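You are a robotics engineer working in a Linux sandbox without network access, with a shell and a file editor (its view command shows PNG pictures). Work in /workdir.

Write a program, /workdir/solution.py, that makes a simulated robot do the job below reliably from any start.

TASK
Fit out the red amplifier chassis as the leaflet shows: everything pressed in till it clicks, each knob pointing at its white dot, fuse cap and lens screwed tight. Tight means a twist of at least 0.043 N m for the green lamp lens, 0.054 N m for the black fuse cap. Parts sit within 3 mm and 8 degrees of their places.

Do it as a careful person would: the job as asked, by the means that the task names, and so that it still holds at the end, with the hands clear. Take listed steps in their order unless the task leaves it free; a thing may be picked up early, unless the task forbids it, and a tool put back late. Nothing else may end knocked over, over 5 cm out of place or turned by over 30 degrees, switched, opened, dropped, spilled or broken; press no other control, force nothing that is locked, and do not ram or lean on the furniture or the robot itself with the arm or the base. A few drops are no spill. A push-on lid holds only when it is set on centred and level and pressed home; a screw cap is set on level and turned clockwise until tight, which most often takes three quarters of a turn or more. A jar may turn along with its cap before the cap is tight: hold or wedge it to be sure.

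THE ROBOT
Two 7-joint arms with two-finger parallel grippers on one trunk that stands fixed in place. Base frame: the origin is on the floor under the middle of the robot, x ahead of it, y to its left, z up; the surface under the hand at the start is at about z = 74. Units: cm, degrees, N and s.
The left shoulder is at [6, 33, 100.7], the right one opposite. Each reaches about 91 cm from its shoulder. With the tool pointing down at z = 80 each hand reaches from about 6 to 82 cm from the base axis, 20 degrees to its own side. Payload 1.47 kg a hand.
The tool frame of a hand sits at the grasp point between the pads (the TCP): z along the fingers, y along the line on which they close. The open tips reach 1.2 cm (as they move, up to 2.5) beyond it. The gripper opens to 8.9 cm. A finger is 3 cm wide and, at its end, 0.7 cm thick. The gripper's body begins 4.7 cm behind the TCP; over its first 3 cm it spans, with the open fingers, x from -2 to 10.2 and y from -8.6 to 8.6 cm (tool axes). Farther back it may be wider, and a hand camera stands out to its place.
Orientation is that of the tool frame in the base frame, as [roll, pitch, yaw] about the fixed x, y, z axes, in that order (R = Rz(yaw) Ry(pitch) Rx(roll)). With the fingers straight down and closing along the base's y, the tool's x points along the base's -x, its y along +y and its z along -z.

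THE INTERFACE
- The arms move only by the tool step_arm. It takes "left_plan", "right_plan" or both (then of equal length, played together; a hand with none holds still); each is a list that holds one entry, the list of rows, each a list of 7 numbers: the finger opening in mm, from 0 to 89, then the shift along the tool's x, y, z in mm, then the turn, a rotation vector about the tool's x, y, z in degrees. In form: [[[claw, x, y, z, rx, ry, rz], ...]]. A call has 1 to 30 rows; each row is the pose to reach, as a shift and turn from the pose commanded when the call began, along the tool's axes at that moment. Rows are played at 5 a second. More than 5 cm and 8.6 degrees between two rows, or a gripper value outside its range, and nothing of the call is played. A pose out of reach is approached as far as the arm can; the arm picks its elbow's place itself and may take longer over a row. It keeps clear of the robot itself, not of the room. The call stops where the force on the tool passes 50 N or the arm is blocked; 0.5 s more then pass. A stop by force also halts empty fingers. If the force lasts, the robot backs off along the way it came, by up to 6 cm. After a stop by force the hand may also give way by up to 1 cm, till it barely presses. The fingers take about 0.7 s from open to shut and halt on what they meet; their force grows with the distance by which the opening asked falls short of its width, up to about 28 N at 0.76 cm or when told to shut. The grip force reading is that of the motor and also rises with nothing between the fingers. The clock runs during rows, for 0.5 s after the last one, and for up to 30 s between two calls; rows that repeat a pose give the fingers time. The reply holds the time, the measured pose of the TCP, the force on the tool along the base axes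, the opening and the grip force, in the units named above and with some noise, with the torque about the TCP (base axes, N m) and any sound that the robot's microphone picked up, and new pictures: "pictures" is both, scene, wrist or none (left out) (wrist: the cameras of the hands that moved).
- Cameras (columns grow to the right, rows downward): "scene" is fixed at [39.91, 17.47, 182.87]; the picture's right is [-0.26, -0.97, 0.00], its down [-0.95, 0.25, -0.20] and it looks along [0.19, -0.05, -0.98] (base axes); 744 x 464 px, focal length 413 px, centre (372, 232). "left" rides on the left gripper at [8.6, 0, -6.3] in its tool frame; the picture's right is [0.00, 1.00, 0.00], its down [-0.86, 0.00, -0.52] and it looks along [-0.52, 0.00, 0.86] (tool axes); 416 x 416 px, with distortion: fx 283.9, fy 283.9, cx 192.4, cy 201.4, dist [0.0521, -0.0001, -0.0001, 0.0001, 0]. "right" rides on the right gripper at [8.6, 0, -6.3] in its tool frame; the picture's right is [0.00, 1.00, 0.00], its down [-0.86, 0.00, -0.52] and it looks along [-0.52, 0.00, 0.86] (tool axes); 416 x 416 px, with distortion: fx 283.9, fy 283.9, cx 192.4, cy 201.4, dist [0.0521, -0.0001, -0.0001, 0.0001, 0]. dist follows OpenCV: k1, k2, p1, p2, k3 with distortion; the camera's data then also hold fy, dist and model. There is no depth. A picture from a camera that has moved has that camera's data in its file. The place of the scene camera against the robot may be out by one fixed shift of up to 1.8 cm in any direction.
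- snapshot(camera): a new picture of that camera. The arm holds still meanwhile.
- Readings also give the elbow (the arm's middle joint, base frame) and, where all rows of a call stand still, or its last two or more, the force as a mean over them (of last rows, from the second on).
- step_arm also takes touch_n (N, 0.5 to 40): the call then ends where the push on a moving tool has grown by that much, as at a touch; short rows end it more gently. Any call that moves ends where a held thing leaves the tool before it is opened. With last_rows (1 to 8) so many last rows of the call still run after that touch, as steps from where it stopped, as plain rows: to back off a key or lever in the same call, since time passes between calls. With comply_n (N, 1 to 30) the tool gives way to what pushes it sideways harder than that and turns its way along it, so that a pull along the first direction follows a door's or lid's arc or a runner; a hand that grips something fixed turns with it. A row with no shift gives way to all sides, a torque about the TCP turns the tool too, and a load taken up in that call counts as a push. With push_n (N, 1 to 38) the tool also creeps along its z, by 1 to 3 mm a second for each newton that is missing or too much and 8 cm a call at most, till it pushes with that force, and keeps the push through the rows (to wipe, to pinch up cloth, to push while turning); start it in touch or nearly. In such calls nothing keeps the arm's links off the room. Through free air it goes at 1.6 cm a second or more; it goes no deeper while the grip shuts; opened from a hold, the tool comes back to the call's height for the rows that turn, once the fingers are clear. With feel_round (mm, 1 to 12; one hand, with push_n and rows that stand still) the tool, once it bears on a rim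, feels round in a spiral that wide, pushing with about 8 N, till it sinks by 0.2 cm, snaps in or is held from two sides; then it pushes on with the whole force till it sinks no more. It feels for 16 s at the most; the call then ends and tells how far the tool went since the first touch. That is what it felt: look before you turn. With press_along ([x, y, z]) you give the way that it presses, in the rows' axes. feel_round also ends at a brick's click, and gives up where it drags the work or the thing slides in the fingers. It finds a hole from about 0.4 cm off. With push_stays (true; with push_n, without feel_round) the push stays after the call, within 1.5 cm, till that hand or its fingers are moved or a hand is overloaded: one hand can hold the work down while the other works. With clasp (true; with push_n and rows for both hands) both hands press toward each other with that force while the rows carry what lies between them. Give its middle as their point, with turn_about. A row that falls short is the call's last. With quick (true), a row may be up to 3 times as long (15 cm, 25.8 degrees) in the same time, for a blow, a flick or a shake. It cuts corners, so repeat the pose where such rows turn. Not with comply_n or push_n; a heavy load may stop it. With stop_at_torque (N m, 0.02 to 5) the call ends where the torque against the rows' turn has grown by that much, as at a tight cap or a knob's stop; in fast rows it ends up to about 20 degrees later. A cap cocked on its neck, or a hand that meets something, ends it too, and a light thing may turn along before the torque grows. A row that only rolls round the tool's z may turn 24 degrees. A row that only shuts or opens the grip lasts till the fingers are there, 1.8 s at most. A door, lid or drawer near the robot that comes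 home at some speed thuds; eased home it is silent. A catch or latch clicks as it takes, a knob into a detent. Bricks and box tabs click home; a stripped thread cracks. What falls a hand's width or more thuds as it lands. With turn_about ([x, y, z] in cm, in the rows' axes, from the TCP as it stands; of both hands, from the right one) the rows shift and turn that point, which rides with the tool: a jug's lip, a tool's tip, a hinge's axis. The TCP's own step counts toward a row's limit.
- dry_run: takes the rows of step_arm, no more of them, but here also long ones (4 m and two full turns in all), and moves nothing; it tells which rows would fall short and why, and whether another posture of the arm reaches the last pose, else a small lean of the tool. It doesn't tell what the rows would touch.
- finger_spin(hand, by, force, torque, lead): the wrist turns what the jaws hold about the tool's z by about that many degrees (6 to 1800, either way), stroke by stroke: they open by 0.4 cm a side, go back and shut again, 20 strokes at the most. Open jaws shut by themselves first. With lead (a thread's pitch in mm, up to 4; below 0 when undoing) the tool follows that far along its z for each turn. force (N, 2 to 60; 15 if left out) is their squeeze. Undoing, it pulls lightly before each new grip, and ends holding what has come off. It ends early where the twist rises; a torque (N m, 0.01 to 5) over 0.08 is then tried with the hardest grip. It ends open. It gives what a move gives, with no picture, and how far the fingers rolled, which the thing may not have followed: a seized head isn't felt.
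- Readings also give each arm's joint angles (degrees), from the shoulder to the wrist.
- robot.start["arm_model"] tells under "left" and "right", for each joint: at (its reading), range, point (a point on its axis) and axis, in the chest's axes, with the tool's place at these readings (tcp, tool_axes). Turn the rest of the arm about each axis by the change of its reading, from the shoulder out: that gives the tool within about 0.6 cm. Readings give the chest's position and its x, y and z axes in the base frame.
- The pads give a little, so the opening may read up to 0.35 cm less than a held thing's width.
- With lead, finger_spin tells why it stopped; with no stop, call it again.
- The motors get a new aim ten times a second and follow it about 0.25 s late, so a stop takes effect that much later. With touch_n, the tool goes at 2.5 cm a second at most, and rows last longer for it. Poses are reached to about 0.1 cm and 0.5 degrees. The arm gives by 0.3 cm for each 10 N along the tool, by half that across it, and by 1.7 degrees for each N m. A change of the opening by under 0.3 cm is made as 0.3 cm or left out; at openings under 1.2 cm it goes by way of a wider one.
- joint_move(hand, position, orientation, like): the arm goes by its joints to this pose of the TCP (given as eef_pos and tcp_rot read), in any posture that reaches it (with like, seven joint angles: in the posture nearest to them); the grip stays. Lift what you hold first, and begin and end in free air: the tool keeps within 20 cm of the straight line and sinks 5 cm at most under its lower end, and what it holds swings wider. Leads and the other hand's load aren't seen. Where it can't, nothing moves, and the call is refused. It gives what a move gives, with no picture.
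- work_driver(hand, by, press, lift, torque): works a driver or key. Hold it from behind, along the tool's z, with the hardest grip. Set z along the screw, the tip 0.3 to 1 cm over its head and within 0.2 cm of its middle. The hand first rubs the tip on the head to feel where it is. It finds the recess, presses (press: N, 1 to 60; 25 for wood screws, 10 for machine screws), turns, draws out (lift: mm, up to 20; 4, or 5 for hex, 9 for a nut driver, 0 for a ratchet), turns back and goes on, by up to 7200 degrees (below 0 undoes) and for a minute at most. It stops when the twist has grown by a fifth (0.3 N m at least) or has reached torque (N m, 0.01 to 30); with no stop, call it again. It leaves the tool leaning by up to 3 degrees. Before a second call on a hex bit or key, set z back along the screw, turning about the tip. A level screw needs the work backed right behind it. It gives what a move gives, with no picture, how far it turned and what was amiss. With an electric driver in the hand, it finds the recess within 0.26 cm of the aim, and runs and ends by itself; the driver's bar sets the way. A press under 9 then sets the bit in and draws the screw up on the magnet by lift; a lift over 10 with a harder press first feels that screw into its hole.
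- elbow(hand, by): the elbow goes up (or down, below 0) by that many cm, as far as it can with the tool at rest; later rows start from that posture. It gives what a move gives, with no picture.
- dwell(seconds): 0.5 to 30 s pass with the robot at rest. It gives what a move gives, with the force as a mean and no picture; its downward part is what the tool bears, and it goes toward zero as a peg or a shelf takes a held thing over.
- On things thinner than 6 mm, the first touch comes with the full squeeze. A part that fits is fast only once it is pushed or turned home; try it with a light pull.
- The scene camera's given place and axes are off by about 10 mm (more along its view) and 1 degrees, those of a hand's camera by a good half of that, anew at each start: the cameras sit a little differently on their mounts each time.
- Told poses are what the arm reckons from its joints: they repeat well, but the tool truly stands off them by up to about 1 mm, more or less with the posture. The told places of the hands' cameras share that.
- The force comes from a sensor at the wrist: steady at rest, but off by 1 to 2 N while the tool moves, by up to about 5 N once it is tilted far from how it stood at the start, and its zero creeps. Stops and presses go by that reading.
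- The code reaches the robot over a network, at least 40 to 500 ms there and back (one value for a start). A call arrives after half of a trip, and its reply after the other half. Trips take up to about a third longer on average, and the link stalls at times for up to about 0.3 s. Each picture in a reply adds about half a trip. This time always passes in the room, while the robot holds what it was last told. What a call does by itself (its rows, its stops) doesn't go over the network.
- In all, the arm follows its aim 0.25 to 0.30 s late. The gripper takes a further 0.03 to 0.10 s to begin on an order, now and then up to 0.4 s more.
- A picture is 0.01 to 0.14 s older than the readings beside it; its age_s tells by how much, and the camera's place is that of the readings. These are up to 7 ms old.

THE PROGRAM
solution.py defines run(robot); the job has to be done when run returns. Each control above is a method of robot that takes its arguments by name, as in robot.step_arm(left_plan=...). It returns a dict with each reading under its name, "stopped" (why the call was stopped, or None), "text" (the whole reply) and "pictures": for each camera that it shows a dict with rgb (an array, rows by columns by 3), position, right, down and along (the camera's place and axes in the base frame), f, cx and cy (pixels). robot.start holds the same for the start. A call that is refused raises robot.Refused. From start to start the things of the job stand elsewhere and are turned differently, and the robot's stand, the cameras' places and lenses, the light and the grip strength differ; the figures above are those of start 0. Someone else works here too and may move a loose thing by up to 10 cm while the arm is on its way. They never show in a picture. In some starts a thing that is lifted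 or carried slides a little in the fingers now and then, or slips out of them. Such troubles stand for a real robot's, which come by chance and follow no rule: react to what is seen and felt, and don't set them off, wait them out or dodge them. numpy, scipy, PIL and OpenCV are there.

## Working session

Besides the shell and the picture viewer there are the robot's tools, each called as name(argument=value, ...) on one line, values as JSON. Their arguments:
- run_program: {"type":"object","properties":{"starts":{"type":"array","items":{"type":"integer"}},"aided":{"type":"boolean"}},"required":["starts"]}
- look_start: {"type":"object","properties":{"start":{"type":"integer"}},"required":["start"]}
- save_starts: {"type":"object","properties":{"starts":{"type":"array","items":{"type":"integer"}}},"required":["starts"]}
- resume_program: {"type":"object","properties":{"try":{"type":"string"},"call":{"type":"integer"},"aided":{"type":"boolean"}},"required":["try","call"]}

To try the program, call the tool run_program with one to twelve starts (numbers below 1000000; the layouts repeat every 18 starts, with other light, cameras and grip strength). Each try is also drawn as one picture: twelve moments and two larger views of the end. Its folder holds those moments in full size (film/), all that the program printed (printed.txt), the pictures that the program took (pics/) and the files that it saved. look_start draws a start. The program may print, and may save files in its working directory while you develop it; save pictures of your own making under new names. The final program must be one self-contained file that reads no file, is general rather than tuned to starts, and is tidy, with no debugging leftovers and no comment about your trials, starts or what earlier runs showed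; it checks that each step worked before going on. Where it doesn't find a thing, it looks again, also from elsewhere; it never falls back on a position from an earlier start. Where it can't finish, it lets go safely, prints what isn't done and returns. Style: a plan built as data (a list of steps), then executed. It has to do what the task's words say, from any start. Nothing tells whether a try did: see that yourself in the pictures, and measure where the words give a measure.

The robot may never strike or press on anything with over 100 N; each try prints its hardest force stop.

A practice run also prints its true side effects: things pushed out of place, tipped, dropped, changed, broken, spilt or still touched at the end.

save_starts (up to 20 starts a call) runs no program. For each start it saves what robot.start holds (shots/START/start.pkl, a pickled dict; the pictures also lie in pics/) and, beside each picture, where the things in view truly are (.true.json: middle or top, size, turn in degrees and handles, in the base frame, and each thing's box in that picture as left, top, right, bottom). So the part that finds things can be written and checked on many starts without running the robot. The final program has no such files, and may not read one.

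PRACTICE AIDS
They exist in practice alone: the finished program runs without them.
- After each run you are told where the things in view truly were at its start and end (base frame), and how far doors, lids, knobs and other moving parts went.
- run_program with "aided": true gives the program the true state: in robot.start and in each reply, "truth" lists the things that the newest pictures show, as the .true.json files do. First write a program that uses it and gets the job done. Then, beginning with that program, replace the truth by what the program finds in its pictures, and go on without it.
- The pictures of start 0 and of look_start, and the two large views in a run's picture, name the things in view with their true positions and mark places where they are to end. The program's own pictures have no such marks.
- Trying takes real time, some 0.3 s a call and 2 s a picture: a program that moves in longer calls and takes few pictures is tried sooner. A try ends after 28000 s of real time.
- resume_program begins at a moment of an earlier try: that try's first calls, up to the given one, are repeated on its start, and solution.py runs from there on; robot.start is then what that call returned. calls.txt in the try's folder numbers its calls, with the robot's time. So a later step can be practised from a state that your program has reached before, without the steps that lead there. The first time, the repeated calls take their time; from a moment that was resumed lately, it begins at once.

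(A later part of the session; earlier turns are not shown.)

```bash
cd /workdir && cat src/f_view.py src/h_eyes.py
```

```text
# ---------------------------------------------------------------- pictures

def blur(image, sigma):
    return cv2.GaussianBlur(image, (0, 0), sigma)


def ramp(value, zero, one):
    return np.clip((value - zero) / (one - zero), 0, 1)


def sample(image, pixels):
    """The image's values at any array of pixel positions; zero outside."""
    count = pixels.size // 2
    grid = np.resize(pixels.astype(np.float32), (count // 1024 + 1, 1024, 2))
    values = cv2.remap(image, grid, None, cv2.INTER_LINEAR) / np.float32(255 if image.dtype == np.uint8 else 1)
    return values.reshape(-1, *image.shape[2:])[:count].reshape(pixels.shape[:-1] + image.shape[2:])


def packed(image):
    """An image of values from 0 to 1, in bytes."""
    return (image * np.float32(255)).astype(np.uint8)


def ring(radius, count, z=0.0):
    angles = np.arange(count) * 2 * np.pi / count
    return np.c_[radius * np.cos(angles), radius * np.sin(angles), np.full(count, z)]


def lattice(*axes):
    return np.stack(np.meshgrid(*axes, indexing="ij"), -1).reshape(-1, len(axes)).astype(float)


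def nudged(frame, changes, pivot=(0, 0, 0)):
    """The frame after each of these level moves (x, y, turn about the upright through its point pivot)."""
    changes = np.atleast_2d(changes)
    centre = apply(frame, pivot)
    moves = np.tile(np.eye(4), (len(changes), 1, 1))
    moves[:, :3, :3] = Rotation.from_rotvec(np.outer(changes[:, 2], Z), degrees=True).as_matrix()
    moves[:, :3, 3] = centre - moves[:, :3, :3] @ centre + changes * (1, 1, 0)
    return moves @ frame


def settle(score, frame, shift, spin, rounds, pivot=(0, 0, 0)):
    """Climbs to the best frame nearby, on a grid that is halved in each round."""
    steps = np.arange(-2, 3)
    grid = lattice(steps * shift, steps * shift, steps * spin if spin else [0])
    for n in range(rounds):
        frames = nudged(frame, grid / 2 ** n, pivot)
        scores = score(frames)
        frame = frames[np.argmax(scores)]
    return frame, scores.max()


class View:
    """A picture of a hand's camera; mount is how that camera really sits against its told place."""

    def __init__(self, picture, mount):
        self.told = pose(picture["position"], np.c_[picture["right"], picture["down"], picture["along"]])
        self.camera = self.told @ mount
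        self.focal, self.bulge = picture["f"], picture["dist"][0]
        self.centre = np.array([picture["cx"], picture["cy"]])
        self.logs = np.log(np.asarray(picture["rgb"], np.float32) + 12)
        tint = self.logs - self.logs[..., 1:2]
        grey = (np.abs(tint).max(2) < 0.2) & (self.logs[..., 1] > 4.3)
        self.logs -= np.median(tint[grey], 0) if grey.sum() > 2000 else 0
        red, green, blue = np.moveaxis(blur(self.logs, 0.8), 2, 0)
        self.red = ramp(red - green, 0.45, 0.75) * ramp(green - blue, 0.55, 0.35)
        self.wood = ramp(red - blue, 0.15, 0.3) * ramp(red - green, 0.6, 0.45) * ramp(green - blue, 0.05, 0.15)
        soft = blur(self.logs[..., 1], 1.2)
        xx, xy, yy = (cv2.Sobel(soft, -1, a, 2 - a, scale=0.25) for a in (2, 1, 0))
        self.specks = np.tanh(np.maximum(-(xx + yy) / 2 - np.hypot((xx - yy) / 2, xy), 0) / 0.04)

    def project(self, points, camera=None):
        camera = (self.camera if camera is None else camera).astype(points.dtype)
        local = (points - camera[:3, 3]) @ camera[:3, :3]
        flat = local[..., :2] / np.maximum(local[..., 2:], 1e-3)
        spread = np.minimum(flat[..., :1] ** 2 + flat[..., 1:] ** 2, 4)
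        return np.clip(flat * (1 + self.bulge * spread) * self.focal + self.centre.astype(points.dtype), -3000, 3000)

    def read(self, image, frames, points):
        """The image's values at these points of each frame."""
        return sample(image, self.project(carried(frames, points)))

    def trace(self, pixels, height):
        """The points at this height that the pixels show."""
        flat = seen = (np.asarray(pixels, float) - self.centre) / self.focal
        for _ in range(3):
            flat = seen / (1 + self.bulge * (flat ** 2).sum(-1, keepdims=True))
        rays = np.c_[flat, np.ones(len(flat))] @ self.camera[:3, :3].T
        return self.camera[:3, 3] + rays * (height - self.camera[2, 3]) / np.minimum(rays[:, 2:], -0.01)


# ---------------------------------------------------------------- finding the chassis and the rack

def chassis_pattern():
    """Points of the chassis with their weights: plus where it is red, minus where it is not."""
    deck = lattice(np.linspace(-21.3, 21.3, 29), np.linspace(-9.3, 9.3, 13), [DECK])
    deck = deck[World(np.eye(4), np.eye(4)).bare_chassis().clearance(deck[:, None] + Z, np.zeros(1)) > 0.99]
    around = np.r_[lattice((-22.7, 22.7), np.linspace(-9, 9, 13), [DECK]), lattice(np.linspace(-21, 21, 29), (-10.7, 10.7), [DECK])]
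    posts = [ring(1.2, 6, 7.1) + (*at, 0) for at in OCTALS] + [ring(0.7, 6, 6.7) + (x, VALVE_ROW, 0) for x in PREAMPS]
    posts += [lattice(np.linspace(10, 17.4, 6), (6.5, 8), [11]), lattice(np.linspace(-5, 0.4, 6), (6.5, 8), [9.8])]
    groups = [(deck, 1.0), (around, -0.3), (np.concatenate(posts), -0.7)]
    return np.concatenate([np.c_[points, np.full(len(points), weight / len(points))] for points, weight in groups])


def rack_pattern():
    """Points of the rack with their weights: plus where it is wood, minus where it is not."""
    (left, start, _), (right, end, _) = RACK
    top = lattice((left + 0.4, right - 0.4), np.linspace(start + 0.4, end - 0.4, 30), [RACK_TOP])
    ends = lattice(np.linspace(-1.4, 1.4, 6), (start + 0.4, end - 0.4), [RACK_TOP])
    around = lattice((left - 0.7, right + 0.7), np.linspace(start, end, 20), [RACK_TOP])
    beyond = lattice(np.linspace(-1.4, 1.4, 6), (start - 0.7, end + 0.7), [RACK_TOP])
    holes = np.concatenate([ring(0.3, 4, RACK_TOP) + (0, y, 0) for kind in KINDS for y in kind.holes])
    groups = [(top, 0.85), (ends, 0.15), (around, -0.35), (beyond, -0.15), (holes, -0.5)]
    return np.concatenate([np.c_[points, np.full(len(points), weight / len(points))] for points, weight in groups])


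def find_pattern(view, image, pattern, height, yaws):
    """The frame on the bench where the pattern fits the image's largest patches best, and how well."""
    count, _, stats, centres = cv2.connectedComponentsWithStats((blur(image, 2) > 0.3).astype(np.uint8))
    middle = np.r_[pattern[:, :2].mean(0), 0]
    best, soft = (None, 0.0), blur(image, 2.5)
    for n in 1 + np.argsort(-stats[1:count, cv2.CC_STAT_AREA])[:2]:
        at = view.trace([centres[n]], height + pattern[0, 2])[0]
        steps = np.arange(-12, 12.1, 1.5)
        frames = nudged(pose((*(at - middle)[:2], height)), lattice(steps, steps, yaws), middle)
        scores = view.read(soft, frames, pattern) @ pattern[:, 3]
        for k in np.argsort(-scores)[:6]:
            found = settle(lambda f: view.read(image, f, pattern) @ pattern[:, 3], frames[k], 0.6, 1.5, 4, middle)
            best = max(best, found, key=lambda b: b[1])
    return best


def find_chassis(view, height):
    return find_pattern(view, view.red, chassis_pattern(), height, np.arange(0, 360, 6))


def find_rack(view, height):
    return find_pattern(view, view.wood, rack_pattern(), height, np.arange(-20, 21, 4))


DIAL = np.r_[[1.95 * level(90 + a) for a in np.linspace(-135, 135, 11) if a], [2.36 * Y]]
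DOTS = np.concatenate([DIAL + (x, CONTROL_ROW, DECK) for x in SHAFTS])


def spot_dots(view, chassis, reach):
    """The dots of the dials that the view shows, and their pixels, with the chassis up to reach from this frame."""
    steps, soft = np.arange(-reach, reach + 0.01, 0.15), blur(view.specks, 1.3)
    frames = nudged(chassis, lattice(steps, steps, np.linspace(-1, 1, 5) * reach), DOTS.mean(0))
    deeper = np.linspace(-1.2, 1.2, 9) * reach if reach > 2 else (-0.35 * reach, 0, 0.35 * reach)
    frames = np.concatenate([pose(depth * view.camera[:3, 2]) @ frames for depth in deeper])
    best = frames[np.argmax(view.read(soft, frames, DOTS).sum(1))]
    neighbours = best @ [pose(pitch * X) for pitch in np.array([0, -1, 1]) * (SHAFTS[1] - SHAFTS[0])]
    here, *aside = view.read(soft, neighbours, DOTS).sum(1)
    if max(aside) > 1.1 * here:
        return DOTS[:0], DOTS[:0, :2]
    expected = []
    for dial in np.split(DOTS, len(SHAFTS)):
        frame = settle(lambda f: view.read(view.specks, f, dial).sum(1), best, 0.1, 0, 3)[0]
        expected.append(view.project(apply(frame, dial)))
    expected = pixels = np.concatenate(expected)
    window = lattice(np.arange(-2, 2.1, 0.5), np.arange(-2, 2.1, 0.5))
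    for _ in range(3):
        weights = sample(view.specks, pixels[:, None] + window) ** 2 + 1e-9
        pixels = pixels + weights @ window / weights.sum(1, keepdims=True)
    seen = (sample(view.specks, pixels) > 0.25) & (np.linalg.norm(pixels - expected, axis=1) < 1.5)
    seen &= np.repeat(seen.reshape(len(SHAFTS), -1).sum(1) >= 6, len(DIAL))
    return DOTS[seen], pixels[seen]


def fit_dots(views, chassis, mount, reach, calibrate=False):
    """The chassis's frame, and on request the camera's mount, that explain the dots best; None if too few show."""
    sights = [(view, *spot_dots(view, chassis, reach)) for view in views]
    sights = [sight for sight in sights if len(sight[1]) >= 16]
    if len(sights) < (5 if calibrate else 1):
        return None
    free = 1.0 if calibrate else 1e-4
    spread = np.r_[50, 50, 50, 0.1 * free, np.full(6, free), np.full(3 * len(sights), 0.03)]

    def unpack(v):
        return shifted(nudged(chassis, v[:3])[0], v[3] * Z), mount @ pose(v[4:7], turn(v[7:10], 1))

    def misses(v):
        frame, seat = unpack(v)
        out = [(view.project(apply(frame, dots), shifted(view.told @ seat, slack)) - pixels).ravel()
               for (view, dots, pixels), slack in zip(sights, v[10:].reshape(-1, 3))]
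        return np.concatenate(out)

    def costs(v):
        miss = misses(v * spread)
        return np.r_[np.sign(miss) * np.sqrt(np.log1p(miss ** 2)), v]

    v = least_squares(costs, np.zeros(len(spread))).x * spread
    return unpack(v) if np.median(np.abs(misses(v))) < 0.3 + reach / 2 else None


# ---------------------------------------------------------------- looking

SURFACE = 74.0
# Until the bench has been seen, everything low ahead of the robot and everything off to its sides counts as solid.
WALLS = Solids([box((-90, 49, 0), (150, 90, 200))])
UNSEEN = WALLS + Solids([box((37, -90, 0), (150, 90, SURFACE + 14)), box((37, -90, 0), (150, -14, 150)),
                         box((-20, -48, 60), (17, 48, SURFACE))])
# Place along the dials, distance, lean, bearing and roll of the views that calibrate the camera.
CALIBRATION = ((-7, 25, 0, 0, 0), (0, 24, 0, 0, 60), (-13, 22, 15, 0, 120), (-3, 22, 35, 0, 60), (-15, 22, 40, 0, 0),
               (-9, 22, 35, 0, -60), (-2, 22, 15, 0, -120), (-14, 24, 0, 0, -60), (1, 22, 30, 0, 0))
# Places on the bench top that a survey looks at, and those that it adds where a part is still missing.
SURVEY = ((22, -8), (12, -8), (4, -8), (-6, -8), (-6, 4), (4, 8), (-6, 16), (4, 22), (-6, 28), (4, 36), (-6, 39),
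          (-6, 50), (4, 50), (14, 50), (24, 50))
WIDER_SURVEY = ((32, 50), (32, 35), (32, 20), (32, 5), (32, -8), (18, -3), (10, 2), (9, 14), (9, 28), (10, 42), (0, 46),
                (-9, 34), (-9, 10), (0, -4))
DECK_SURVEY = ((-17, 4), (-6, 4), (6, 4), (17, 4), (17, -5), (6, -5), (-6, -5), (-17, -5))


class Eyes:
    """Finds things with the camera of the working hand."""

    def __init__(self, hand):
        self.hand, self.mount, self.world = hand, np.eye(4), None

    def picture(self):
        self.hand.call("dwell", seconds=0.8)
        self.hand.call("snapshot", camera=self.hand.side)
        keep(self)  #L
        return self.hand.readings["pictures"][self.hand.side]

    def scan(self, on_chassis=False):
        picture, hand = self.picture(), self.hand
        return Scan(picture, self.mount, self.world, hand.pose, np.r_[hand_spheres(hand.gap), hand.load], on_chassis)

    def aim(self, point, groups, distance, lean=0.0, bearing=0.0, roll=0.0):
        """Takes the camera to the free viewpoint nearest to the one asked; bearing 0 looks away from the shoulder."""
        outward = heading(point - self.hand.arm.shoulder)
        wish = pointing(outward + bearing, lean)[:, 2]
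        ways = [(bearing, lean), (0, 0)] + [(b, a) for a in (12, 24, 36, 48) for b in range(0, 360, 45)]
        ranked = []
        for b, a in ways:
            axes = pointing(outward + b, a)
            cost = np.degrees(np.arccos(min(1, axes[:, 2] @ wish)))
            ranked += [(cost + abs(r) / 4, pose(point - distance * axes[:, 2], axes @ turn(Z, 90 + b + roll + r)))
                       for r in range(-180, 180, 30)]
        return self.hand.go([camera @ inverse(CAMERA_IN_TOOL) for _, camera in sorted(ranked, key=lambda r: r[0])], *groups)

    def unsurveyed(self):
        """The known solids, and the whole bench top taken as full of parts."""
        return [self.world.solids(), Solids([box((BENCH[0][0], -14, 0), (40, 57, 11), self.world.bench)])]

    def overview(self, groups):
        """Views of the whole bench, one after the other."""
        for x, y in ((66, 16), (72, 28), (72, 2), (56, 16)):
            if self.aim(np.array([x, y, SURFACE]), groups, 55, 20, 15):
                yield View(self.picture(), self.mount)

    def find_bench(self):
        for view in self.overview([UNSEEN]):
            chassis, red = find_chassis(view, SURFACE)
            bench, wood = find_rack(view, SURFACE)
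            log('overview', round(red, 2), round(wood, 2))  #L
            if red > 0.55 and wood > 0.42:
                self.world = World(bench, chassis)
                if self.calibrate():
                    if self.aim(apply(bench, (0, 21, 0)), [UNSEEN], 50, 10):
                        view = View(self.picture(), self.mount)
                    view.camera = view.told @ self.mount
                    self.world.bench = find_rack(view, self.world.chassis[2, 3])[0]
                    return self.world
        raise Trouble("the chassis or the rack is not to be found")

    def calibrate(self):
        """Learns how the camera sits, and where the chassis is, from the dots of the dials."""
        world = self.world
        views = [View(self.picture(), self.mount) for x, *view in CALIBRATION
                 if self.aim(apply(world.chassis, (x, CONTROL_ROW, DECK)), self.unsurveyed() + [WALLS], *view)]
        for reach in (2.6, 0.5):
            fit = fit_dots(views, world.chassis, self.mount, reach, calibrate=True)
            if fit is None:
                return False
            world.chassis, self.mount = fit
            for view in views:
                view.camera = view.told @ self.mount
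        log('mount', self.mount[:3, 3], rotvec(self.mount[:3, :3]), 'chassis', world.chassis[:3, 3], heading(world.chassis[:3, 0]).round(2), choff(world))  #L
        return True

    def locate_chassis(self, moved=False):
        """Checks where the chassis stands, and looks for it afresh where it is not there."""
        world = self.world
        for search_first in (False, True):
            if search_first:
                view = next(self.overview(self.unsurveyed() + [UNSEEN]), None)
                found = view and find_chassis(view, world.chassis[2, 3])
                if not found or found[1] < 0.4:
                    break
                world.move_chassis(found[0])
                moved = True
            views, fit = [], None
            for x, lean, roll in ((-7, 10, 0), (-2, 25, 50), (-12, 25, -50), (-7, 0, 120)):
                if self.aim(apply(world.chassis, (x, CONTROL_ROW, DECK)), self.unsurveyed(), 26, lean, 0, roll):
                    views.append(View(self.picture(), self.mount))
                    fit = fit_dots(views, world.chassis, self.mount, 1.5)
                    log('  chassis', fit and ((fit[0] - world.chassis)[:2, 3], round(apart(fit[0], world.chassis)[1], 2)), choff(world))  #L
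                    if fit and not moved and np.less(apart(fit[0], world.chassis), (0.15, 0.4)).all():
                        return
            if fit:
                world.move_chassis(fit[0])
                return
        raise Trouble("the chassis is not to be found")

    def survey(self):
        """Finds all the loose parts anew."""
        world, scans = self.world, []
        for places, lean in ((SURVEY, 0), (WIDER_SURVEY, 15)):
            scans += [self.scan() for x, y in places if self.aim(apply(world.bench, (x, y, 0)), self.unsurveyed(), 27, lean)]
            if not world.parts:
                world.bench = fit_edges(RACK_EDGES, world.bench, scans, 0.6)
                log('bench', world.bench[:3, 3], heading(world.bench[:3, 0]).round(2))  #L
            world.parts = list(world.placed.values())
            world.parts += find_parts(world, scans, apply(world.bench, BENCH_TOP))
            if len(world.parts) == len(PLAN):
                break
        world.parts += find_parts(world, scans, apply(world.bench, BENCH_TOP), tumbled=True)
        if len(world.parts) < len(PLAN):
            scans = [self.scan(on_chassis=True) for x, y in DECK_SURVEY
                     if self.aim(apply(world.chassis, (x, y, DECK)), self.unsurveyed(), 26)]
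            for tumbled in (False, True):
                world.parts += find_parts(world, scans, apply(world.chassis, DECK_TOP), tumbled)
        for part in world.loose():
            if part.kind is CAP or (part.kind is CAN and not part.stands):
                self.tell_ends(part)

    def tell_ends(self, part):
        """Looks at the ends of a can or cap and turns its frame round where the foot is not the open one."""
        vote = 0.0
        ends = [(apply(part.frame, (0, 0, z)), way) for z, way in ((0, -1), (part.kind.length, 1))][int(part.stands):]
        for centre, way in sorted(ends, key=lambda end: np.linalg.norm(end[0] - self.hand.arm.shoulder)):
            outward = way * part.frame[:3, 2]
            bearing = 0 if part.stands else heading(-outward) - heading(centre - self.hand.arm.shoulder)
            if self.aim(centre, self.unsurveyed(), 24, 36, bearing):
                scan = self.scan(self.world.on_deck(part))
                if unit(scan.camera[:3, 3] - centre) @ outward > 0.25:
                    vote += way * closed_end(part.kind, scan, centre, outward)
            if abs(vote) > 0.3:
                break
        log('   ends', part.kind.name, round(vote, 2), f'#{len(PICS) - 1}')  #L
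        if vote < 0:
            part.frame = part.frame @ pose(part.kind.length * Z, turn(X, 180))

    def confirm(self, part, scans, least=0.65):
        """Refines the frame of a loose part; Trouble where the scans do not show it there."""
        frame, score = track(part.kind, part.frame, scans)
        belief = score / USUAL[part.kind][int(part.stands)]
        log('  confirm', round(belief, 2), (Part(part.kind, frame).middle - part.middle)[:2], round(apart(frame, part.frame)[1], 1), off(Part(part.kind, frame)))  #L
        if belief < least:
            raise Trouble(f"the {part.kind.name} is not where it was")
        part.frame = frame

    def examine(self, part):
        """Looks closely at a loose part from above, from two sides."""
        lean = 25 if part.stands and part.kind.length > 3 else 10
        scans = [self.scan(self.world.on_deck(part)) for roll in (-30, 30)
                 if self.aim(part.middle, [self.world.solids()], 22, lean, 2 * roll, roll)]
        self.confirm(part, scans)
        return scans

    def still_there(self, part, scans):
        """A last look at a part from just over it, and from the sides again where that leaves a doubt."""
        seen, scan = part.frame, self.scan(self.world.on_deck(part))
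        if sample(scan.open, scan.project(apply(seen, part.kind.spheres[:, :3]))).mean() < 0.7 or scan.camera[2, 2] > -0.55:
            return True
        frame, score = polish(part.kind, seen, [scan])
        log('  last look', round(score / USUAL[part.kind][int(part.stands)], 2), np.round(apart(frame, seen), 2))  #L
        if score < 0.5 * USUAL[part.kind][int(part.stands)] or apart(frame, seen)[0] > 0.5:
            return False
        self.confirm(part, scans + [scan])
        return True

    def inspect(self, step):
        """Looks at a seat, from up to four sides; True where the step's part sits there as it should."""
        seat = self.world.seat(step)
        for bearing in (0, 70, -70, 180):
            if self.aim(apply(seat, (0, 0, step.kind.length / 2)), self.unsurveyed(), 23, 25, bearing):
                frame, score = polish(step.kind, seat, [self.scan(on_chassis=True)])
                log('  inspect', f'#{len(PICS) - 1}', round(score, 2), np.round(apart(frame, seat), 2))  #L
                if score > SEATED[step.kind] and apart(frame, seat)[1] < 6:
                    return True
        return False
```

```bash
cd /workdir && cat src/g_parts.py; cat src/e12.py; cat tr.sh; cat w6.py
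```

```text
# ---------------------------------------------------------------- finding the parts

class Scan(View):
    """A view with its colours taken against the bench top, its edges, and what the hand hides."""

    def __init__(self, picture, mount, world, tool, spheres, on_chassis=False):
        super().__init__(picture, mount)
        rows, columns = self.red.shape
        pixels = lattice(np.arange(rows), np.arange(columns))[:, ::-1]
        ground = self.trace(pixels, world.bench[2, 3])
        self.rays = (ground - self.camera[:3, 3]).reshape(rows, columns, 3).astype(np.float32)
        hand = np.zeros((rows, columns), np.uint8)
        centres = apply(tool, spheres[:, :3])
        for at, depth, radius in zip(self.project(centres), apply(inverse(self.camera), centres)[:, 2], spheres[:, 3]):
            if depth > 4:
                cv2.circle(hand, tuple(int(a) for a in at), int((radius + 0.35) * self.focal / depth), 1, -1)
        self.free = hand == 0
        self.free[:3] = self.free[-3:] = self.free[:, :3] = self.free[:, -3:] = False
        built = [(T, half + 0.25) for T, half in world.bare_chassis().boxes]
        built += [box((-w, -w, 0), (w, w, p.kind.length), p.frame) for p in world.parts if p.fitted for w in [p.kind.width / 2]]
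        self.open = self.free if on_chassis else self.free & ~self.covers(Solids(built))
        x, y, _ = apply(inverse(world.bench), ground).T.reshape(3, rows, columns)
        bare = self.open & (x > BENCH[0][0]) & (x < 36) & (y > BENCH[0][1]) & (y < BENCH[1][1])
        self.tone = self.logs - self.backdrop(bare & ~self.covers(Solids([box(*RACK, world.bench)])))
        fine, broad = (np.array([cv2.Sobel(blur(self.logs, sigma), -1, 1 - n, n, scale=0.125) for n in (0, 1)]) for sigma in (0.9, 3.5))
        steep, gentle = (np.sqrt((gradient ** 2).sum(0).mean(2)) + 1e-6 for gradient in (fine, broad))
        strength = np.maximum(steep - gentle, 0)
        dx, dy = fine * (strength / steep)[..., None]
        crest = cv2.dilate(strength, np.ones((3, 3), np.uint8))
        edges = np.dstack([(dx * dx - dy * dy).mean(2), (2 * dx * dy).mean(2)]) / (crest ** 2 + 0.011 ** 2)[..., None]
        slopes = np.dstack([dx.mean(2), dy.mean(2)]) / (crest + 0.008)[..., None]
        red, green, blue = np.moveaxis(blur(self.tone, 0.7), 2, 0)
        light, plain = (red + green + blue) / 3, ramp(np.abs(red - blue), 0.35, 0.2)
        paints = {"blue": ramp(blue - red, 0.45, 0.7), "orange": ramp(red - green, 0.35, 0.5) * ramp(green - blue, 0.2, 0.4),
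                  "green": ramp(green - red, 0.2, 0.5) * ramp(green - blue, 0.1, 0.3),
                  "black": ramp(light, -0.25, -0.6) * plain, "dark": ramp(light, -0.08, -0.3) * plain,
                  "smoke": ramp(light, -0.08, -0.25) * ramp(light, -1.0, -0.7) * plain,
                  "bright": ramp(light, 0.0, 0.2) * plain, "dull": 1 - ramp(light, 0.0, 0.15) * plain,
                  "clear": np.maximum(ramp(light, -0.45, -0.2), 1 - plain),
                  "metal": ramp(cv2.dilate(light, np.ones((9, 9), np.uint8)), 0.0, 0.25) * plain,
                  "pale": ramp(light, -0.5, -0.2) * plain, "line": ramp(blur(light, 2) - light, -0.02, 0.06),
                  "pins": ramp(blur(strength, 1.5), 0.008, 0.03) * plain,
                  "cream": (np.maximum(ramp(red - blue, 0.06, 0.18), ramp(light, 0.15, 0.3)) * ramp(light, -0.9, -0.6)
                            * ramp(red - green, 0.22, 0.14) * ramp(green - red, 0.2, 0.1))}
        paints["grey"] = 1 - paints["green"]
        self.sharp = {name: packed(image) for name, image in paints.items()} | {"edge": edges, "slope": slopes}
        self.open = packed(self.open)
        del self.rays
        self.soft = {name: blur(image, 1.5) for name, image in self.sharp.items()}

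    def marked(self, name, frames, rows, rough=False):
        """The values of a map at these marks of each frame, and how far each is in sight."""
        pixels = self.project(carried(frames, rows))
        values = sample((self.soft if rough else self.sharp)[name], pixels)
        if values.ndim == 3:
            u, v = np.moveaxis(unit(self.project(carried(frames, rows[:, :3] + 0.05 * rows[:, 6:])) - pixels + 1e-6), 2, 0)
            a, b = (v * v - u * u, -2 * u * v) if name == "edge" else (2 * u, 2 * v)
            values = a * values[..., 0] + b * values[..., 1]
        return values, sample(self.open, pixels)

    def covers(self, solids):
        """The pixels whose line of sight meets one of the solids."""
        hit = np.zeros(self.red.shape, bool)
        for T, half in solids.boxes + [(T, np.array([r, r, h])) for T, r, h in solids.cylinders]:
            eye = apply(inverse(T), self.camera[:3, 3])
            slopes = 1 / (np.moveaxis(self.rays @ T[:3, :3].astype(np.float32), 2, 0) + 1e-9)
            ends = [[float(s * h - e) * slope for h, e, slope in zip(half, eye, slopes)] for s in (-1, 1)]
            hit |= np.maximum(np.minimum(*ends).max(0), 0) < np.maximum(*ends).min(0)
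        return hit

    def backdrop(self, bare):
        """The colour that the empty bench top would have at each pixel."""
        logs, bare = self.logs[::4, ::4], bare[::4, ::4] & (np.ptp(self.logs[::4, ::4], axis=2) < 0.12)
        guess = np.full_like(logs, np.median(logs[bare]) if bare.sum() > 50 else 5.0)
        for sigma, below, above in ((20, 0.5, 0.3), (10, 0.25, 0.15), (6, 0.15, 0.1), (4, 0.12, 0.08)):
            step = (logs - guess).mean(2)
            weights = (bare & (step > -below) & (step < above)).astype(np.float32)[..., None]
            guess = (blur(logs * weights, sigma) + 0.03 * guess) / (blur(weights, sigma)[..., None] + 0.03)
        return cv2.resize(guess, self.red.shape[::-1])


# What the round parts look like. Bands: paint, then height and radius of either end. Faces: paint, height, radius, way.
BANDS = {
    CAPACITOR: (("pins", 0, 0.9, 1.1, 0.9), ("black", 1.1, 1.55, 1.9, 1.55), ("blue", 1.9, 1.72, 7.3, 1.72)),
    RECTIFIER: (("pins", 0, 0.9, 1.1, 0.9), ("orange", 1.1, 1.65, 3.3, 1.65), ("smoke", 4.2, 0.75, 8.6, 0.75),
                ("dark", 9.6, 1.1, 10.3, 0.5)),
    OUTPUT: (("pins", 0, 0.9, 1.1, 0.9), ("black", 1.1, 1.6, 3.2, 1.6), ("smoke", 4.05, 0.72, 6.85, 0.72),
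             ("dark", 7.55, 1.4, 8.45, 0.7)),
    PREAMP: (("pins", 0, 0.65, 0.8, 0.65), ("glass", 1.1, 1.07, 4.6, 1.07), ("smoke", 1.6, 0.48, 4.0, 0.48),
             ("dark", 4.75, 1.0, 5.5, 0.3)),
    CAN: (("metal", 0, 1.35, 6.2, 1.35),),
    FUSE: (("bright", 0, 0.32, 3.2, 0.32),),
    LENS: (("grey", 0, 1.0, 0.7, 1.0), ("green", 0.75, 0.8, 1.5, 0.62)),
    CAP: (("black", 0, 1.02, 2.4, 0.98),),
}
FACES = {
    CAPACITOR: (("pale", 7.3, 1.4, 1), ("glass", 7.3, 1.72, 1)), RECTIFIER: (("dark", 9.6, 1.1, 1),), OUTPUT: (("dark", 7.55, 1.4, 1),),
    PREAMP: (("dark", 4.75, 1.0, 1),), CAN: (("pale", 6.2, 1.35, 1), ("dark", 6.2, 0.55, 1), ("glass", 0, 1.3, -1)),
    FUSE: (("bright", 3.2, 0.32, 1),), CAP: (("dark", 2.4, 0.95, 1), ("dark", 0, 1.0, -1), ("glass", 0, 0.68, -1)),
    LENS: (("green", 0.9, 0.8, 1), ("glass", 0.7, 1.0, 1), ("grey", 0, 1.05, -1), ("glass", 0, 0.6, -1)),
}
KEY_PAINT = {CAPACITOR: "blue", RECTIFIER: "smoke", OUTPUT: "smoke", PREAMP: "smoke", CAN: "metal", FUSE: "bright",
             LENS: "green", CAP: "black", KNOB: "cream"}
BLADE = np.array([(-0.6, -1.27), (0.6, -1.27), (0.57, 0.25), (0.1, 1.8), (-0.1, 1.8), (-0.57, 0.25)])


def marks(kind):
    """Sample points of a part whose x faces the camera: by paint, rows of point, outward normal and tangent."""
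    out = {"edge": np.zeros((0, 9))}

    def add(paint, points, normal, tangents=(0, 0, 0)):
        rows = np.concatenate(np.broadcast_arrays(np.array(points, float), normal, tangents), 1)
        out[paint] = np.r_[out.get(paint, np.zeros((0, 9))), rows].astype(np.float32)

    if kind is KNOB:
        corners = np.c_[BLADE, np.full(len(BLADE), kind.length)]
        for a, b in zip(corners, np.roll(corners, -1, 0)):
            count = int(np.linalg.norm(b - a) / 0.3) + 1
            add("edge", a + np.outer(np.arange(0.5, count) / count, b - a), Z, unit(b - a))
        add("bright", np.r_[lattice((-0.35, 0, 0.35), (-1, -0.6, -0.2), [2]), lattice((-0.3, 0.3), (0.2, 0.7), [2])], Z)
        add("line", lattice([0], (0.2, 0.5, 0.8, 1.1), [2]), Z)
        add("dull", np.r_[lattice((-0.4, 0.4), [-1.9], [2]), lattice((-1.2, 1.2), (-1.2, 1.2), [2]), [(0, 2.4, 2)]], Z)
        return out
    front = np.array([level(a) for a in (-50, -17, 17, 50)])
    for paint, low, first, high, last in BANDS[kind]:
        count = int((high - low) / 0.7) + 2
        for share in np.arange(0.5, count) / count:
            z, radius = low + share * (high - low), first + share * (last - first)
            if paint != "glass":
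                add(paint, front * radius * 0.85 + z * Z, X)
            if paint != "pins":
                add("edge", np.array([-Y, Y]) * radius + z * Z, X, unit([(0, s * (last - first), high - low) for s in (-1, 1)]))
            if paint in ("smoke", "black"):
                add("slope", np.array([-Y, Y]) * radius + z * Z, X, [-Y, Y])
        for z, radius in {"glass": (), "pins": (), "dark": ((low, first),)}.get(paint, ((low, first), (high, last))):
            add("edge", front * radius + z * Z, X, np.cross(Z, front))
    around = "dull" if kind in (CAN, FUSE) else "clear"
    add(around, lattice([0], np.array([-1, 1]) * (kind.width / 2 + 0.4), np.linspace(0.3, kind.length - 0.3, 4)), X)
    add(around, lattice([0], [0], (-1.1, -0.7, kind.length + 0.7, kind.length + 1.1)), X)
    for paint, z, radius, way in FACES[kind]:
        if paint != "glass":
            add(paint, ring(0.7 * radius, 12, z), way * Z)
        add("edge", ring(radius, 12, z), way * Z, np.cross(Z, ring(1, 12)))
    return out


def knob_hull():
    """Points all over a knob, with their outward normals."""
    rows = [np.r_[radius * level(a) + z * Z, unit(level(a) + flare * Z)] for a in range(0, 360, 20)
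            for z, radius, flare in ((0.05, 0.93, -0.8), (0.35, 0.95, 0), (0.75, 0.9, 0.2), (1.05, 0.78, 0.6))]
    rows += [np.r_[point, -Z] for point in ring(0.7, 8)]
    for point, way in MARKS[KNOB]["edge"].reshape(-1, 3, 3)[:, ::2]:
        out = np.cross(way, Z)
        rows += [np.r_[point - 0.38 * Z, out], np.r_[point, unit(out + Z)], np.r_[point - 0.1 * out, Z]]
        if np.hypot(*point[:2]) > 1.1:
            rows += [np.r_[point - 0.75 * Z, unit(out - Z)], np.r_[point - 0.1 * out - 0.75 * Z, -Z]]
    return np.array(rows, np.float32)


MARKS = {kind: marks(kind) for kind in KINDS}
KNOB_HULL = knob_hull()


def outline_likeness(frames, scans, rough):
    """How well the outline of a knob in each frame parts its colour from the rest."""
    (points, normals), sums = np.split(KNOB_HULL, 2, 1), np.zeros((2, len(frames)))
    for scan in scans:
        some = np.flatnonzero(sample(scan.open, scan.project(frames[:, :3, 3])) > 0.5)
        if len(some):
            F = frames[some].astype(np.float32)
            facing = (unit(scan.camera[:3, 3] - F[:, :3, 3])[:, None] @ F[:, :3, :3])[:, 0]
            (inner, shown), (outer, free) = (scan.marked("cream", F, points + d * normals, rough) for d in (-0.15, 0.2))
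            weights = ramp(np.abs(facing @ normals.T), 0.45, 0.15) * shown * free
            sums[:, some] += (weights * (inner - outer)).sum(1), weights.sum(1)
    return sums[0] / (sums[1] + 3)


def likeness(kind, frames, scans, rough=False):
    """How well each frame of a part of this kind matches the scans, from 0 to 1."""
    if kind is KNOB and (frames[:, 2, 2] < 0.8).all():
        return outline_likeness(frames, scans, rough)
    sums, best_shown = np.zeros((2, len(MARKS[kind]), len(frames))), np.zeros(len(frames))
    for scan in scans:
        shown = sample(scan.open, scan.project(carried(frames, kind.spheres))).mean(1)
        best_shown = np.maximum(best_shown, shown)
        some = np.flatnonzero(shown > 0.4)
        if not len(some):
            continue
        F = frames[some].astype(np.float32)
        eye = unit(scan.camera[:3, 3] - F[:, :3, 3] - F[:, :3, 2] * kind.length / 2)
        if kind is not KNOB:
            F[:, :3, 1] = unit(np.cross(F[:, :3, 2], eye) + 1e-6 * F[:, :3, 1])
            F[:, :3, 0] = np.cross(F[:, :3, 1], F[:, :3, 2])
        facing = (eye[:, None] @ F[:, :3, :3])[:, 0].astype(np.float32)
        for n, (paint, rows) in enumerate(MARKS[kind].items()):
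            values, weights = scan.marked(paint, F, rows, rough)
            weights = weights * np.clip(facing @ rows[:, 3:6].T, 0, 1) * shown[some, None] ** 3
            weights *= rows[:, 2] >= np.where(F[:, 2:3, 2] > 0.8, kind.pins, -9)
            sums[:, n, some] += (weights * values).sum(1), weights.sum(1)
    edge, seen = sums[:, 0]
    paint, shown = sums[:, 1:]
    weights = shown / (shown + 3) + 1e-6
    colour = np.exp((weights * np.log(0.05 + 0.95 * np.clip(paint / (shown + 1e-3), 0, 1))).sum(0) / weights.sum(0))
    return np.sqrt(np.maximum(edge / (seen + 3), 0) * colour * best_shown)


def candidates(kind, rest, places, yaws):
    """The frames of a part in this rest with its middle over these places."""
    frames = np.tile([resting(kind, rest, yaw=yaw) for yaw in yaws], (len(places), 1, 1, 1))
    frames[..., :3, 3] += places[:, None]
    return frames.reshape(-1, 4, 4)


def polish(kind, frame, scans):
    """The best frame near this one, and its likeness."""
    spin = 5 if kind is KNOB else 0 if abs(frame[2, 2]) > 0.8 else 20 / kind.length
    return settle(lambda f: likeness(kind, f, scans), frame, 0.16, spin, 4, (0, 0, kind.length / 2))


def track(kind, frame, scans):
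    """The best frame within about 2 cm of this one, and its likeness."""
    steps = np.arange(-2, 2.1, 0.4)
    spins = (0,) if kind is not KNOB and frame[2, 2] > 0.8 else np.arange(-24, 25, 8)
    frames = nudged(frame, lattice(steps, steps, spins), (0, 0, kind.length / 2))
    rough = frames[np.argmax(likeness(kind, frames, scans, True))]
    return max(polish(kind, frame, scans), polish(kind, rough, scans), key=lambda match: match[1])


def has_room(kind, frames, solids, overlap=0.35):
    """Whether a part in each of these frames keeps out of the solids."""
    return solids.clearance(carried(frames, kind.spheres), kind.spheres[:, 3]) > -overlap


def search(kind, world, scans, places, count, tumbled):
    """The best matches for a loose part of this kind over these places and in the rack: (likeness, part)."""
    paint, height, rests = KEY_PAINT[kind], kind.rests[0][0], [*kind.rests, *HEADLONG.get(kind, ())]
    if kind is KNOB and not tumbled:
        paint, height, rests = "bright", kind.length, [UPRIGHT]
    pixels = [scan.project(places + height * Z) for scan in scans]
    seen, keyed = np.moveaxis([(sample(scan.open, at), sample(scan.soft[paint], at)) for scan, at in zip(scans, pixels)], 1, 0)
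    keyed = (keyed * seen).sum(0) > {"cream": 0.7, "green": 0.1}.get(paint, 0.4) * seen.sum(0) + 0.1
    frames = [candidates(kind, rest, places[keyed], range(0, 360, 10)) for rest in rests]
    frames = np.concatenate(frames + ([] if kind in (KNOB, FUSE) else [candidates(kind, UPRIGHT, places, [0])]))
    fixed = sum((part.solids() for part in world.parts), Solids([box(*RACK, world.bench)]) + world.bare_chassis())
    frames = frames[has_room(kind, frames, fixed, 0.5)]
    scores = np.concatenate([likeness(kind, chunk, scans, True) for chunk in np.array_split(frames, len(frames) // 4000 + 1)])
    middles, found = carried(frames, kind.length / 2 * Z[None])[:, 0], []
    while len(found) < count and len(frames) and scores.max() > 0.15:
        best = np.argmax(scores)
        frame, score = polish(kind, frames[best], scans)
        found.append((score * has_room(kind, frame[None], fixed)[0], Part(kind, frame)))
        alike = (frames[:, :3, 1:3] * frames[best, :3, 1:3]).sum(1)[:, 0 if kind is KNOB else 1:].min(1) > 0.85
        scores[alike & (np.linalg.norm(middles - middles[best], axis=1) < 1.2)] = 0
    for hole in world.holes(kind):
        frame, score = polish(kind, hole, scans)
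        found.append((score, Part(kind, frame)))
    return sorted(found, key=lambda match: -match[0])


# The likeness that a part mostly reaches where it really is: lying, and standing.
USUAL = {CAPACITOR: (0.62, 0.53), RECTIFIER: (0.5, 0.39), OUTPUT: (0.55, 0.39), PREAMP: (0.55, 0.42), CAN: (0.6, 0.61),
         FUSE: (0.68, 0.58), LENS: (0.54, 0.56), CAP: (0.68, 0.66), KNOB: (0.65, 0.75)}
# The least likeness of a part that sits in its place on the chassis.
SEATED = {CAPACITOR: 0.25, RECTIFIER: 0.2, OUTPUT: 0.17, PREAMP: 0.2, CAN: 0.4, FUSE: 0.42, LENS: 0.4, CAP: 0.45, KNOB: 0.45}


BENCH_TOP = lattice(np.arange(BENCH[0][0], 36, 0.5), np.arange(BENCH[0][1], BENCH[1][1], 0.5), [0])
DECK_TOP = lattice(np.arange(-22, 22, 0.5), np.arange(-10, 10, 0.5), [DECK])


def find_parts(world, scans, places, tumbled=False):
    """The loose parts over these places that explain the scans best, no more of a kind than the world lacks;
    with tumbled, the knobs that do not stand."""
    due = {kind: kind.count - sum(p.kind is kind for p in world.parts) for kind in ([KNOB] if tumbled else KINDS)}
    matches = [(score / USUAL[kind][int(part.stands)], part) for kind in due if due[kind]
               for score, part in search(kind, world, scans, places, 3 * due[kind] + 5, tumbled)]
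    parts = []
    for belief, part in sorted(matches, key=lambda match: -match[0]):
        taken = sum((other.solids() for other in parts), Solids())
        if belief > 0.7 and due[part.kind] and has_room(part.kind, part.frame[None], taken, min(0.6, part.kind.width / 2))[0]:
            part.belief = belief  #L
            due[part.kind] -= 1
            parts.append(part)
    log('   found', len(parts), 'weakest', [(p.kind.name, round(float(p.belief), 2), off(p)) for p in parts[-2:]])  #L
    return parts


def rim(centre, radius, count=16):
    """Edge marks round a level circle."""
    return np.c_[ring(radius, count) + centre, np.zeros((count, 3)), np.cross(Z, ring(1, count))]


def border(low, high, spacing=1.5):
    """Edge marks round the top of a box."""
    (a, b, _), (c, d, z) = low, high
    sides = [(lattice((a, c), np.arange(b + 0.5, d, spacing), [z]), Y), (lattice(np.arange(a + 0.5, c, 0.5), (b, d), [z]), X)]
    return np.concatenate([np.c_[points, 0 * points, 0 * points + way] for points, way in sides])


RACK_EDGES = np.concatenate([border(*RACK)] + [rim((0, y, RACK_TOP), kind.outline[0][1] + 0.11, 12)
                                               for kind in KINDS if kind is not FUSE for y in kind.holes])


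def fit_edges(edges, frame, scans, reach):
    """The frame nearby where these edge marks lie best on the scans' edges."""
    def score(frames, rough):
        return sum(np.prod(scan.marked("edge", frames, edges, rough), 0).sum(1) for scan in scans)

    middle = edges[:, :3].mean(0)
    frame = settle(lambda f: score(f, True), frame, reach / 3, reach / 2, 2, middle)[0]
    return settle(lambda f: score(f, False), frame, 0.06, 0.15, 3, middle)[0]


def closed_end(kind, scan, centre, outward):
    """Above zero where the end of a can or cap at this place is its top, below zero where it is the open one."""
    frames = along(centre, outward) @ [pose(d) for d in lattice((-0.1, 0, 0.1), (-0.15, 0, 0.15), np.linspace(-0.6, 0.6, 13))]
    light = scan.tone.mean(2) if kind is CAN else np.minimum(scan.tone.mean(2), -1.0)

    def hollow(inner, outer):
        inside, around = (scan.read(light, frames, ring(radius, 16)) for radius in (inner, outer))
        return np.quantile(around - inside, 0.45, 1).max()

    return hollow(0.4, 0.7) - hollow(1.0, 1.3) + 0.05 if kind is CAN else 0.75 - hollow(0.35, 0.85)

def run(robot):
    job = Job(robot)
    try:
        if robot.start['clock'] > 1:
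            fit = job.fit
            def once(step):
                if job.done: raise KeyError
                fit(step)
            job.fit = once
            with suppress(KeyError): job.work()
            return
        hand, eyes = job.hand, job.eyes
        hand.grip(8.9); spare = hand.other; spare.go([pose((22, -30, 108), pointing(20))], UNSEEN); spare.rest = spare.joints
        W = job.world = eyes.find_bench(); PL = job.planner = Planner(hand, W); eyes.survey()
        rng = np.random.default_rng(int(abs(robot.start['left_eef_pos'][0]) * 1000))
        spots = []
        for part in W.loose(LENS) + W.loose(CAP) + W.loose(KNOB):
            try:
                scans = eyes.examine(part)
                goal = PL.free_places(part, True)
                keepers = [k for k, f in enumerate(goal.frames) if apply(inverse(W.bench), f[:3, 3])[0] > -4.6]
                goal.frames, goal.prices = [goal.frames[k] for k in keepers], goal.prices[keepers]
                move = PL.transfer(part, goal)
                if not move: continue
                job.take(move, scans); put = move.put
                hand.swing(put.q, W.solids())
                a = rng.uniform(0, 360); tilt = rng.uniform(35, 50); h = rng.uniform(2.5, 5)
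                best = None
                for a in a + np.arange(0, 360, 30):
                    frame = pose(put.frame[:3, 3] + h * Z, turn(level(a), tilt) @ put.frame[:3, :3]); T = frame @ job.grasp.tool
                    way, fine = hand.arm.follow(hand.joints, [between(hand.pose, T, t) for t in np.linspace(0, 1, 8)])
                    if fine[0] and hand.clearance(way[0], W.solids(), 4.0).min() > 0.8: best = T; break
                if best is not None: hand.move(best, 1.0)
                hand.grip(put.gap + 1); hand.shift(6 * Z, 1.5)
                part.frame = put.frame; W.parts.append(part); job.part, hand.load = None, np.zeros((0, 4))
                eyes.aim(part.middle, eyes.unsurveyed(), 27); eyes.picture()
                x = near(part.kind, part.middle); log('DROP', part.kind.name, round(h, 1), round(tilt), best is not None, part.middle, x, len(PICS) - 1)
                if x:
                    part.frame = pose((*x['centre'][:2], W.bench[2, 3]))
                    for roll in (-30, 30):
                        eyes.aim(np.array(x['centre']), eyes.unsurveyed(), 22, 10, 2 * roll, roll); eyes.picture()
            except job.mishaps as m:
                log('TROUBLE', m); job.let_go()
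        log('SURVEY', len(PICS))
        for x, y in SURVEY:
            if eyes.aim(apply(W.bench, (x, y, 0)), eyes.unsurveyed(), 27, 0): eyes.picture()
    finally:
        dump()
# tr.sh run : troubles with the last move before each
python3 - "$@" <<'P'
import sys,re,glob
for r in sys.argv[1:]:
  for d in sorted(glob.glob(f'/workdir/runs/{r}')):
    L=open(d+'/log.txt').read().split('\n'); print('---',d.split('/')[-1]); last=''; n=0
    for i,l in enumerate(L):
        if l.startswith('=='): last=re.sub(r'(\.\d)\d',r'\1',re.sub(' +',' ',l[3:])).replace('[ ','[').replace(' ]',']')
        if l.startswith('TROUBLE'):
            t=L[i+1]; m=re.search(r't ([\d.]+) (\[[^]]*\])',t); why=re.sub(r'.*gap \S+ \S+ ?','',t)[:45]
            print(f'{i}:',l[8:],'|',last,'| t',m.group(1),re.sub(r'(\.\d)\d',r'\1',m.group(2)),why,L[i+2].strip()); last='"'
        if re.search('refused|strayed|no way  ',l): n+=1
    print('  refused/strayed',n)
P
from w1 import *
h,W,e,rd=mk('032_start56',33,2)
E=Eyes(h); E.world=W
print(h.posture([pose((36, 30, 110), pointing(0))], Solids()))
for q,goal,G in (([50.7,38.6,-46.8,154.7,-162.3,83.9,26.6],[50,14,-10,122,-37,31,99.],[W.solids()]),([67.7,13.2,-72.8,159.,-175.5,71.6,11.2],[14,27,1,102,-1,10,1.],E.unsurveyed()),([24.2,34.6,-25.7,153.3,-168.8,92.3,15.],[42,23,0,112,-13,19,44.],[W.solids()])):
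    rd['left_joint angles']=q; rd['left_finger_gap']=3.72
    for _ in range(4):
        t=time.time(); w=h.route(np.array(goal),G); print(w and h.arm.forward(np.array(w))[:,:3,3].round(0).tolist(),round(time.time()-t,1))
```

```bash
cd /workdir && cat mock2.py w1.py; nproc; free -g; head -c 1500 runs/034_start92/calls.txt; ls runs/034_start92
```

```text
from common import *
for f in ('d_hand','e_plan'): exec(compile(open(f'/workdir/src/{f}.py').read(),f'/workdir/src/{f}.py','exec'))
from multiprocessing import Pool
WORLDS=pickle.load(open('worlds.pkl','rb'))
class R: pass
def setup(s):
    r=R(); r.start=pickle.load(open(f'shots/{s}/start.pkl','rb')); rd=dict(r.start)
    h,o=Hand(r,'left',rd),Hand(r,'right',rd); h.other,o.other=o,h
    T=pose((22,-30,108),pointing(20)); q,ok=o.arm.solve(o.arm.seeds(T),T,60); rd['right_joint angles']=q[ok][np.argmin(np.abs(q[ok]-o.joints).sum(1))]; o.rest=o.joints
    B,C,P=WORLDS[s]; W=World(B.copy(),C.copy()); W.parts=[Part(KINDS[k],f.copy(),ft) for k,f,ft in P]
    return h,W,Planner(h,W),rd
def gtag(m):
    g=m.grasp; t=np.degrees(np.arcsin(m.pick.frame[2,1]))
    return ('E' if g.width!=m.part.kind.width else f"{np.degrees(np.arccos(min(1,-g.tool[2,2]))):.0f}"+('' if g.firm else 'w'))+(f't{t:.0f}' if abs(t)>3 else '')
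def short(k): return k.name.split()[-1][:4] if k.name.split()[-1]!='valve' else k.name[:3]
def one(s):
    h,W,PL,rd=setup(s); out=[f'L{s}:']; t0=time.time()
    for _ in range(5):
        lim=PL.reach_limits(); pulls=[] if lim is None else PL.pulls(lim)
        if not pulls: out.append('' if lim is None else 'STILLFAR'); break
        W.reserved=Solids([box(*CHASSIS,f) for _,fs in pulls for f in fs])
        for _ in range(8):
            try: m=PL.clearing_move()
            except Trouble: out.append('!NOCLEAR'); break
            if not m: break
            m.part.frame=m.put.frame; out.append(f'[{short(m.part.kind)}{gtag(m)}>{m.put.goal.place[:2]}]')
        hd,fs=pulls[0]; g=PL.handle_grip(hd)
        out.append(f'PULL{len(pulls)}({hd[0][0]}/{hd[1]},{g and round(np.degrees(np.arccos(min(1,-g.tool[2,2]))))},{(fs[-1]-W.chassis)[:2,3].round(1)},{heading(fs[-1][:3,0]):.0f})'); W.move_chassis(fs[-1])
    W.reserved=Solids(); pickle.dump((W.bench,W.chassis),open(f'/tmp/ch{s}.pkl','wb'))
    for step in PLAN:
        o=short(step.kind)
        for n in range(5):
            try: m=PL.next_move(step)
            except Trouble as e:
                p=W.loose(step.kind)[0]; o+=f'!FAIL{apply(inverse(W.bench),p.middle)[:2].round(0)}{"s" if p.stands else "l"}'; p.frame=W.seat(step); p.fitted=True; break
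            W.left.setdefault(m.part,[]).append(m.part.frame); m.part.frame=m.put.frame; rd['left_joint angles']=m.put.q
            if m.put.goal.place=='seat': m.part.fitted=True; o+=f'{gtag(m)}'+(f'/{m.put.goal.sweep}' if step.torque else ''); break
            o+=f'[{"" if m.part.kind is step.kind else short(m.part.kind)}{gtag(m)}>{m.put.goal.place[:2]}{"s" if m.part.stands else "l"}]'
        else:
            p=W.loose(step.kind)[0]; o+=f'!LOOP{apply(inverse(W.bench),p.middle)[:2].round(0)}'; p.frame=W.seat(step); p.fitted=True
        out.append(o)
    return ' '.join(out)+f' ({time.time()-t0:.0f}s)'
if __name__=='__main__':
    for o in Pool(2).imap(one,[int(a) for a in sys.argv[1:]] or sorted(WORLDS)): print(o,flush=True)
from mock2 import *
exec(open('src/h_eyes.py').read())
def mk(run,i,s):
    e=loadrun(run)[i]; r=R(); r.start=pickle.load(open(f'shots/{s}/start.pkl','rb')); rd=dict(r.start)
    h,o=Hand(r,'left',rd),Hand(r,'right',rd); h.other,o.other=o,h
    T=pose((22,-30,108),pointing(20)); q,ok=o.arm.solve(o.arm.seeds(T),T,60); rd['right_joint angles']=q[ok][np.argmin(np.abs(q[ok]-o.joints).sum(1))]; o.rest=o.joints
    W=World(*e['world'][:2]); W.parts=[Part(KINDS[k],f,ft) for k,f,ft in e['world'][2]]; return h,W,e,rd
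if __name__=='__main__':
  for run,i in (('026_start14',64),('026_start14',85),('026_start14',128),('026_start12',82),('026_start12',84),('026_start11',67)):
    h,W,e,rd=mk(run,i,0); T=e['pose']; S=np.r_[h.arm.seeds(T),np.random.default_rng(0).uniform(h.arm.low,h.arm.high,(300,7))]
    q,ok=h.arm.solve(S,T,80); q=q[ok]; c=h.arm.spheres(q)[0]; gap=W.bench[1,3]+57.1-(c[...,1]+ARM_SPHERES[:,4]); 
    print(run,i,T[:3,3],T[:3,2],T[:3,0],'wall',(W.bench[1,3]+57.1).round(1),'best gap',gap.min(1).max().round(1),'sphere',gap[np.argmax(gap.min(1))].argmin(),q[np.argmax(gap.min(1))].round(0))
2
               total        used        free      shared  buff/cache   available
Mem:               3           0           3           0           0           3
Swap:              0           0           0
1 1.4 s step_arm
2 3.3 s joint_move
3 6.0 s joint_move
4 8.7 s step_arm
5 11.2 s joint_move
6 14.2 s joint_move
7 16.4 s joint_move
8 18.2 s joint_move
9 19.6 s dwell
10 19.9 s snapshot
11 22.6 s joint_move
12 24.4 s joint_move
13 25.9 s dwell
14 26.1 s snapshot
15 27.7 s joint_move
16 29.2 s dwell
17 29.4 s snapshot
18 31.4 s joint_move
19 32.9 s dwell
20 33.0 s snapshot
21 34.7 s joint_move
22 37.0 s joint_move
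23 38.4 s dwell
24 38.6 s snapshot
25 40.9 s joint_move
26 43.2 s joint_move
27 44.7 s dwell
28 44.9 s snapshot
29 47.4 s joint_move
30 50.1 s joint_move
31 52.2 s joint_move
32 53.7 s dwell
33 53.9 s snapshot
34 55.6 s joint_move
35 57.2 s dwell
36 57.4 s snapshot
37 59.8 s joint_move
38 61.3 s dwell
39 61.4 s snapshot
40 63.4 s joint_move
41 64.9 s dwell
42 65.1 s snapshot
43 69.2 s step_arm
44 72.3 s joint_move
45 73.8 s dwell
46 73.9 s snapshot
47 76.8 s joint_move
48 78.7 s joint_move
49 80.2 s dwell
50 80.3 s snapshot
51 82.6 s joint_move
52 84.0 s dwell
53 84.2 s snapshot
54 86.7 s joint_move
55 88.2 s dwell
56 88.4 s snapshot
57 90.0 s joint_move
58 91.5 s dwell
59 91.6 s snapshot
60 93.2 s joint_move
61 94.7 s dwell
62 94.9 s snapshot
63 97.2 s joint_move
64 98.7 s dwell
65 98.9 s snapshot
66 101.4 s joint_move
67 103.0 s dwell
68 103.2 s snapshot
69 104.9 s joint_move
70 106.4 s dwell
71 106.5 s snapshot
72 108.2 s joint_move
73 109.7 s dwell
74 109.8 s snapshot
75 111.5 s joint_move
76 113.0 s dwell
77 113.2 s snapshot
78 115.0 s joint_move
79 116.7 s joincalls.txt
film
film.png
log.pkl
log.txt
pics
printed.txt
solution.py
```

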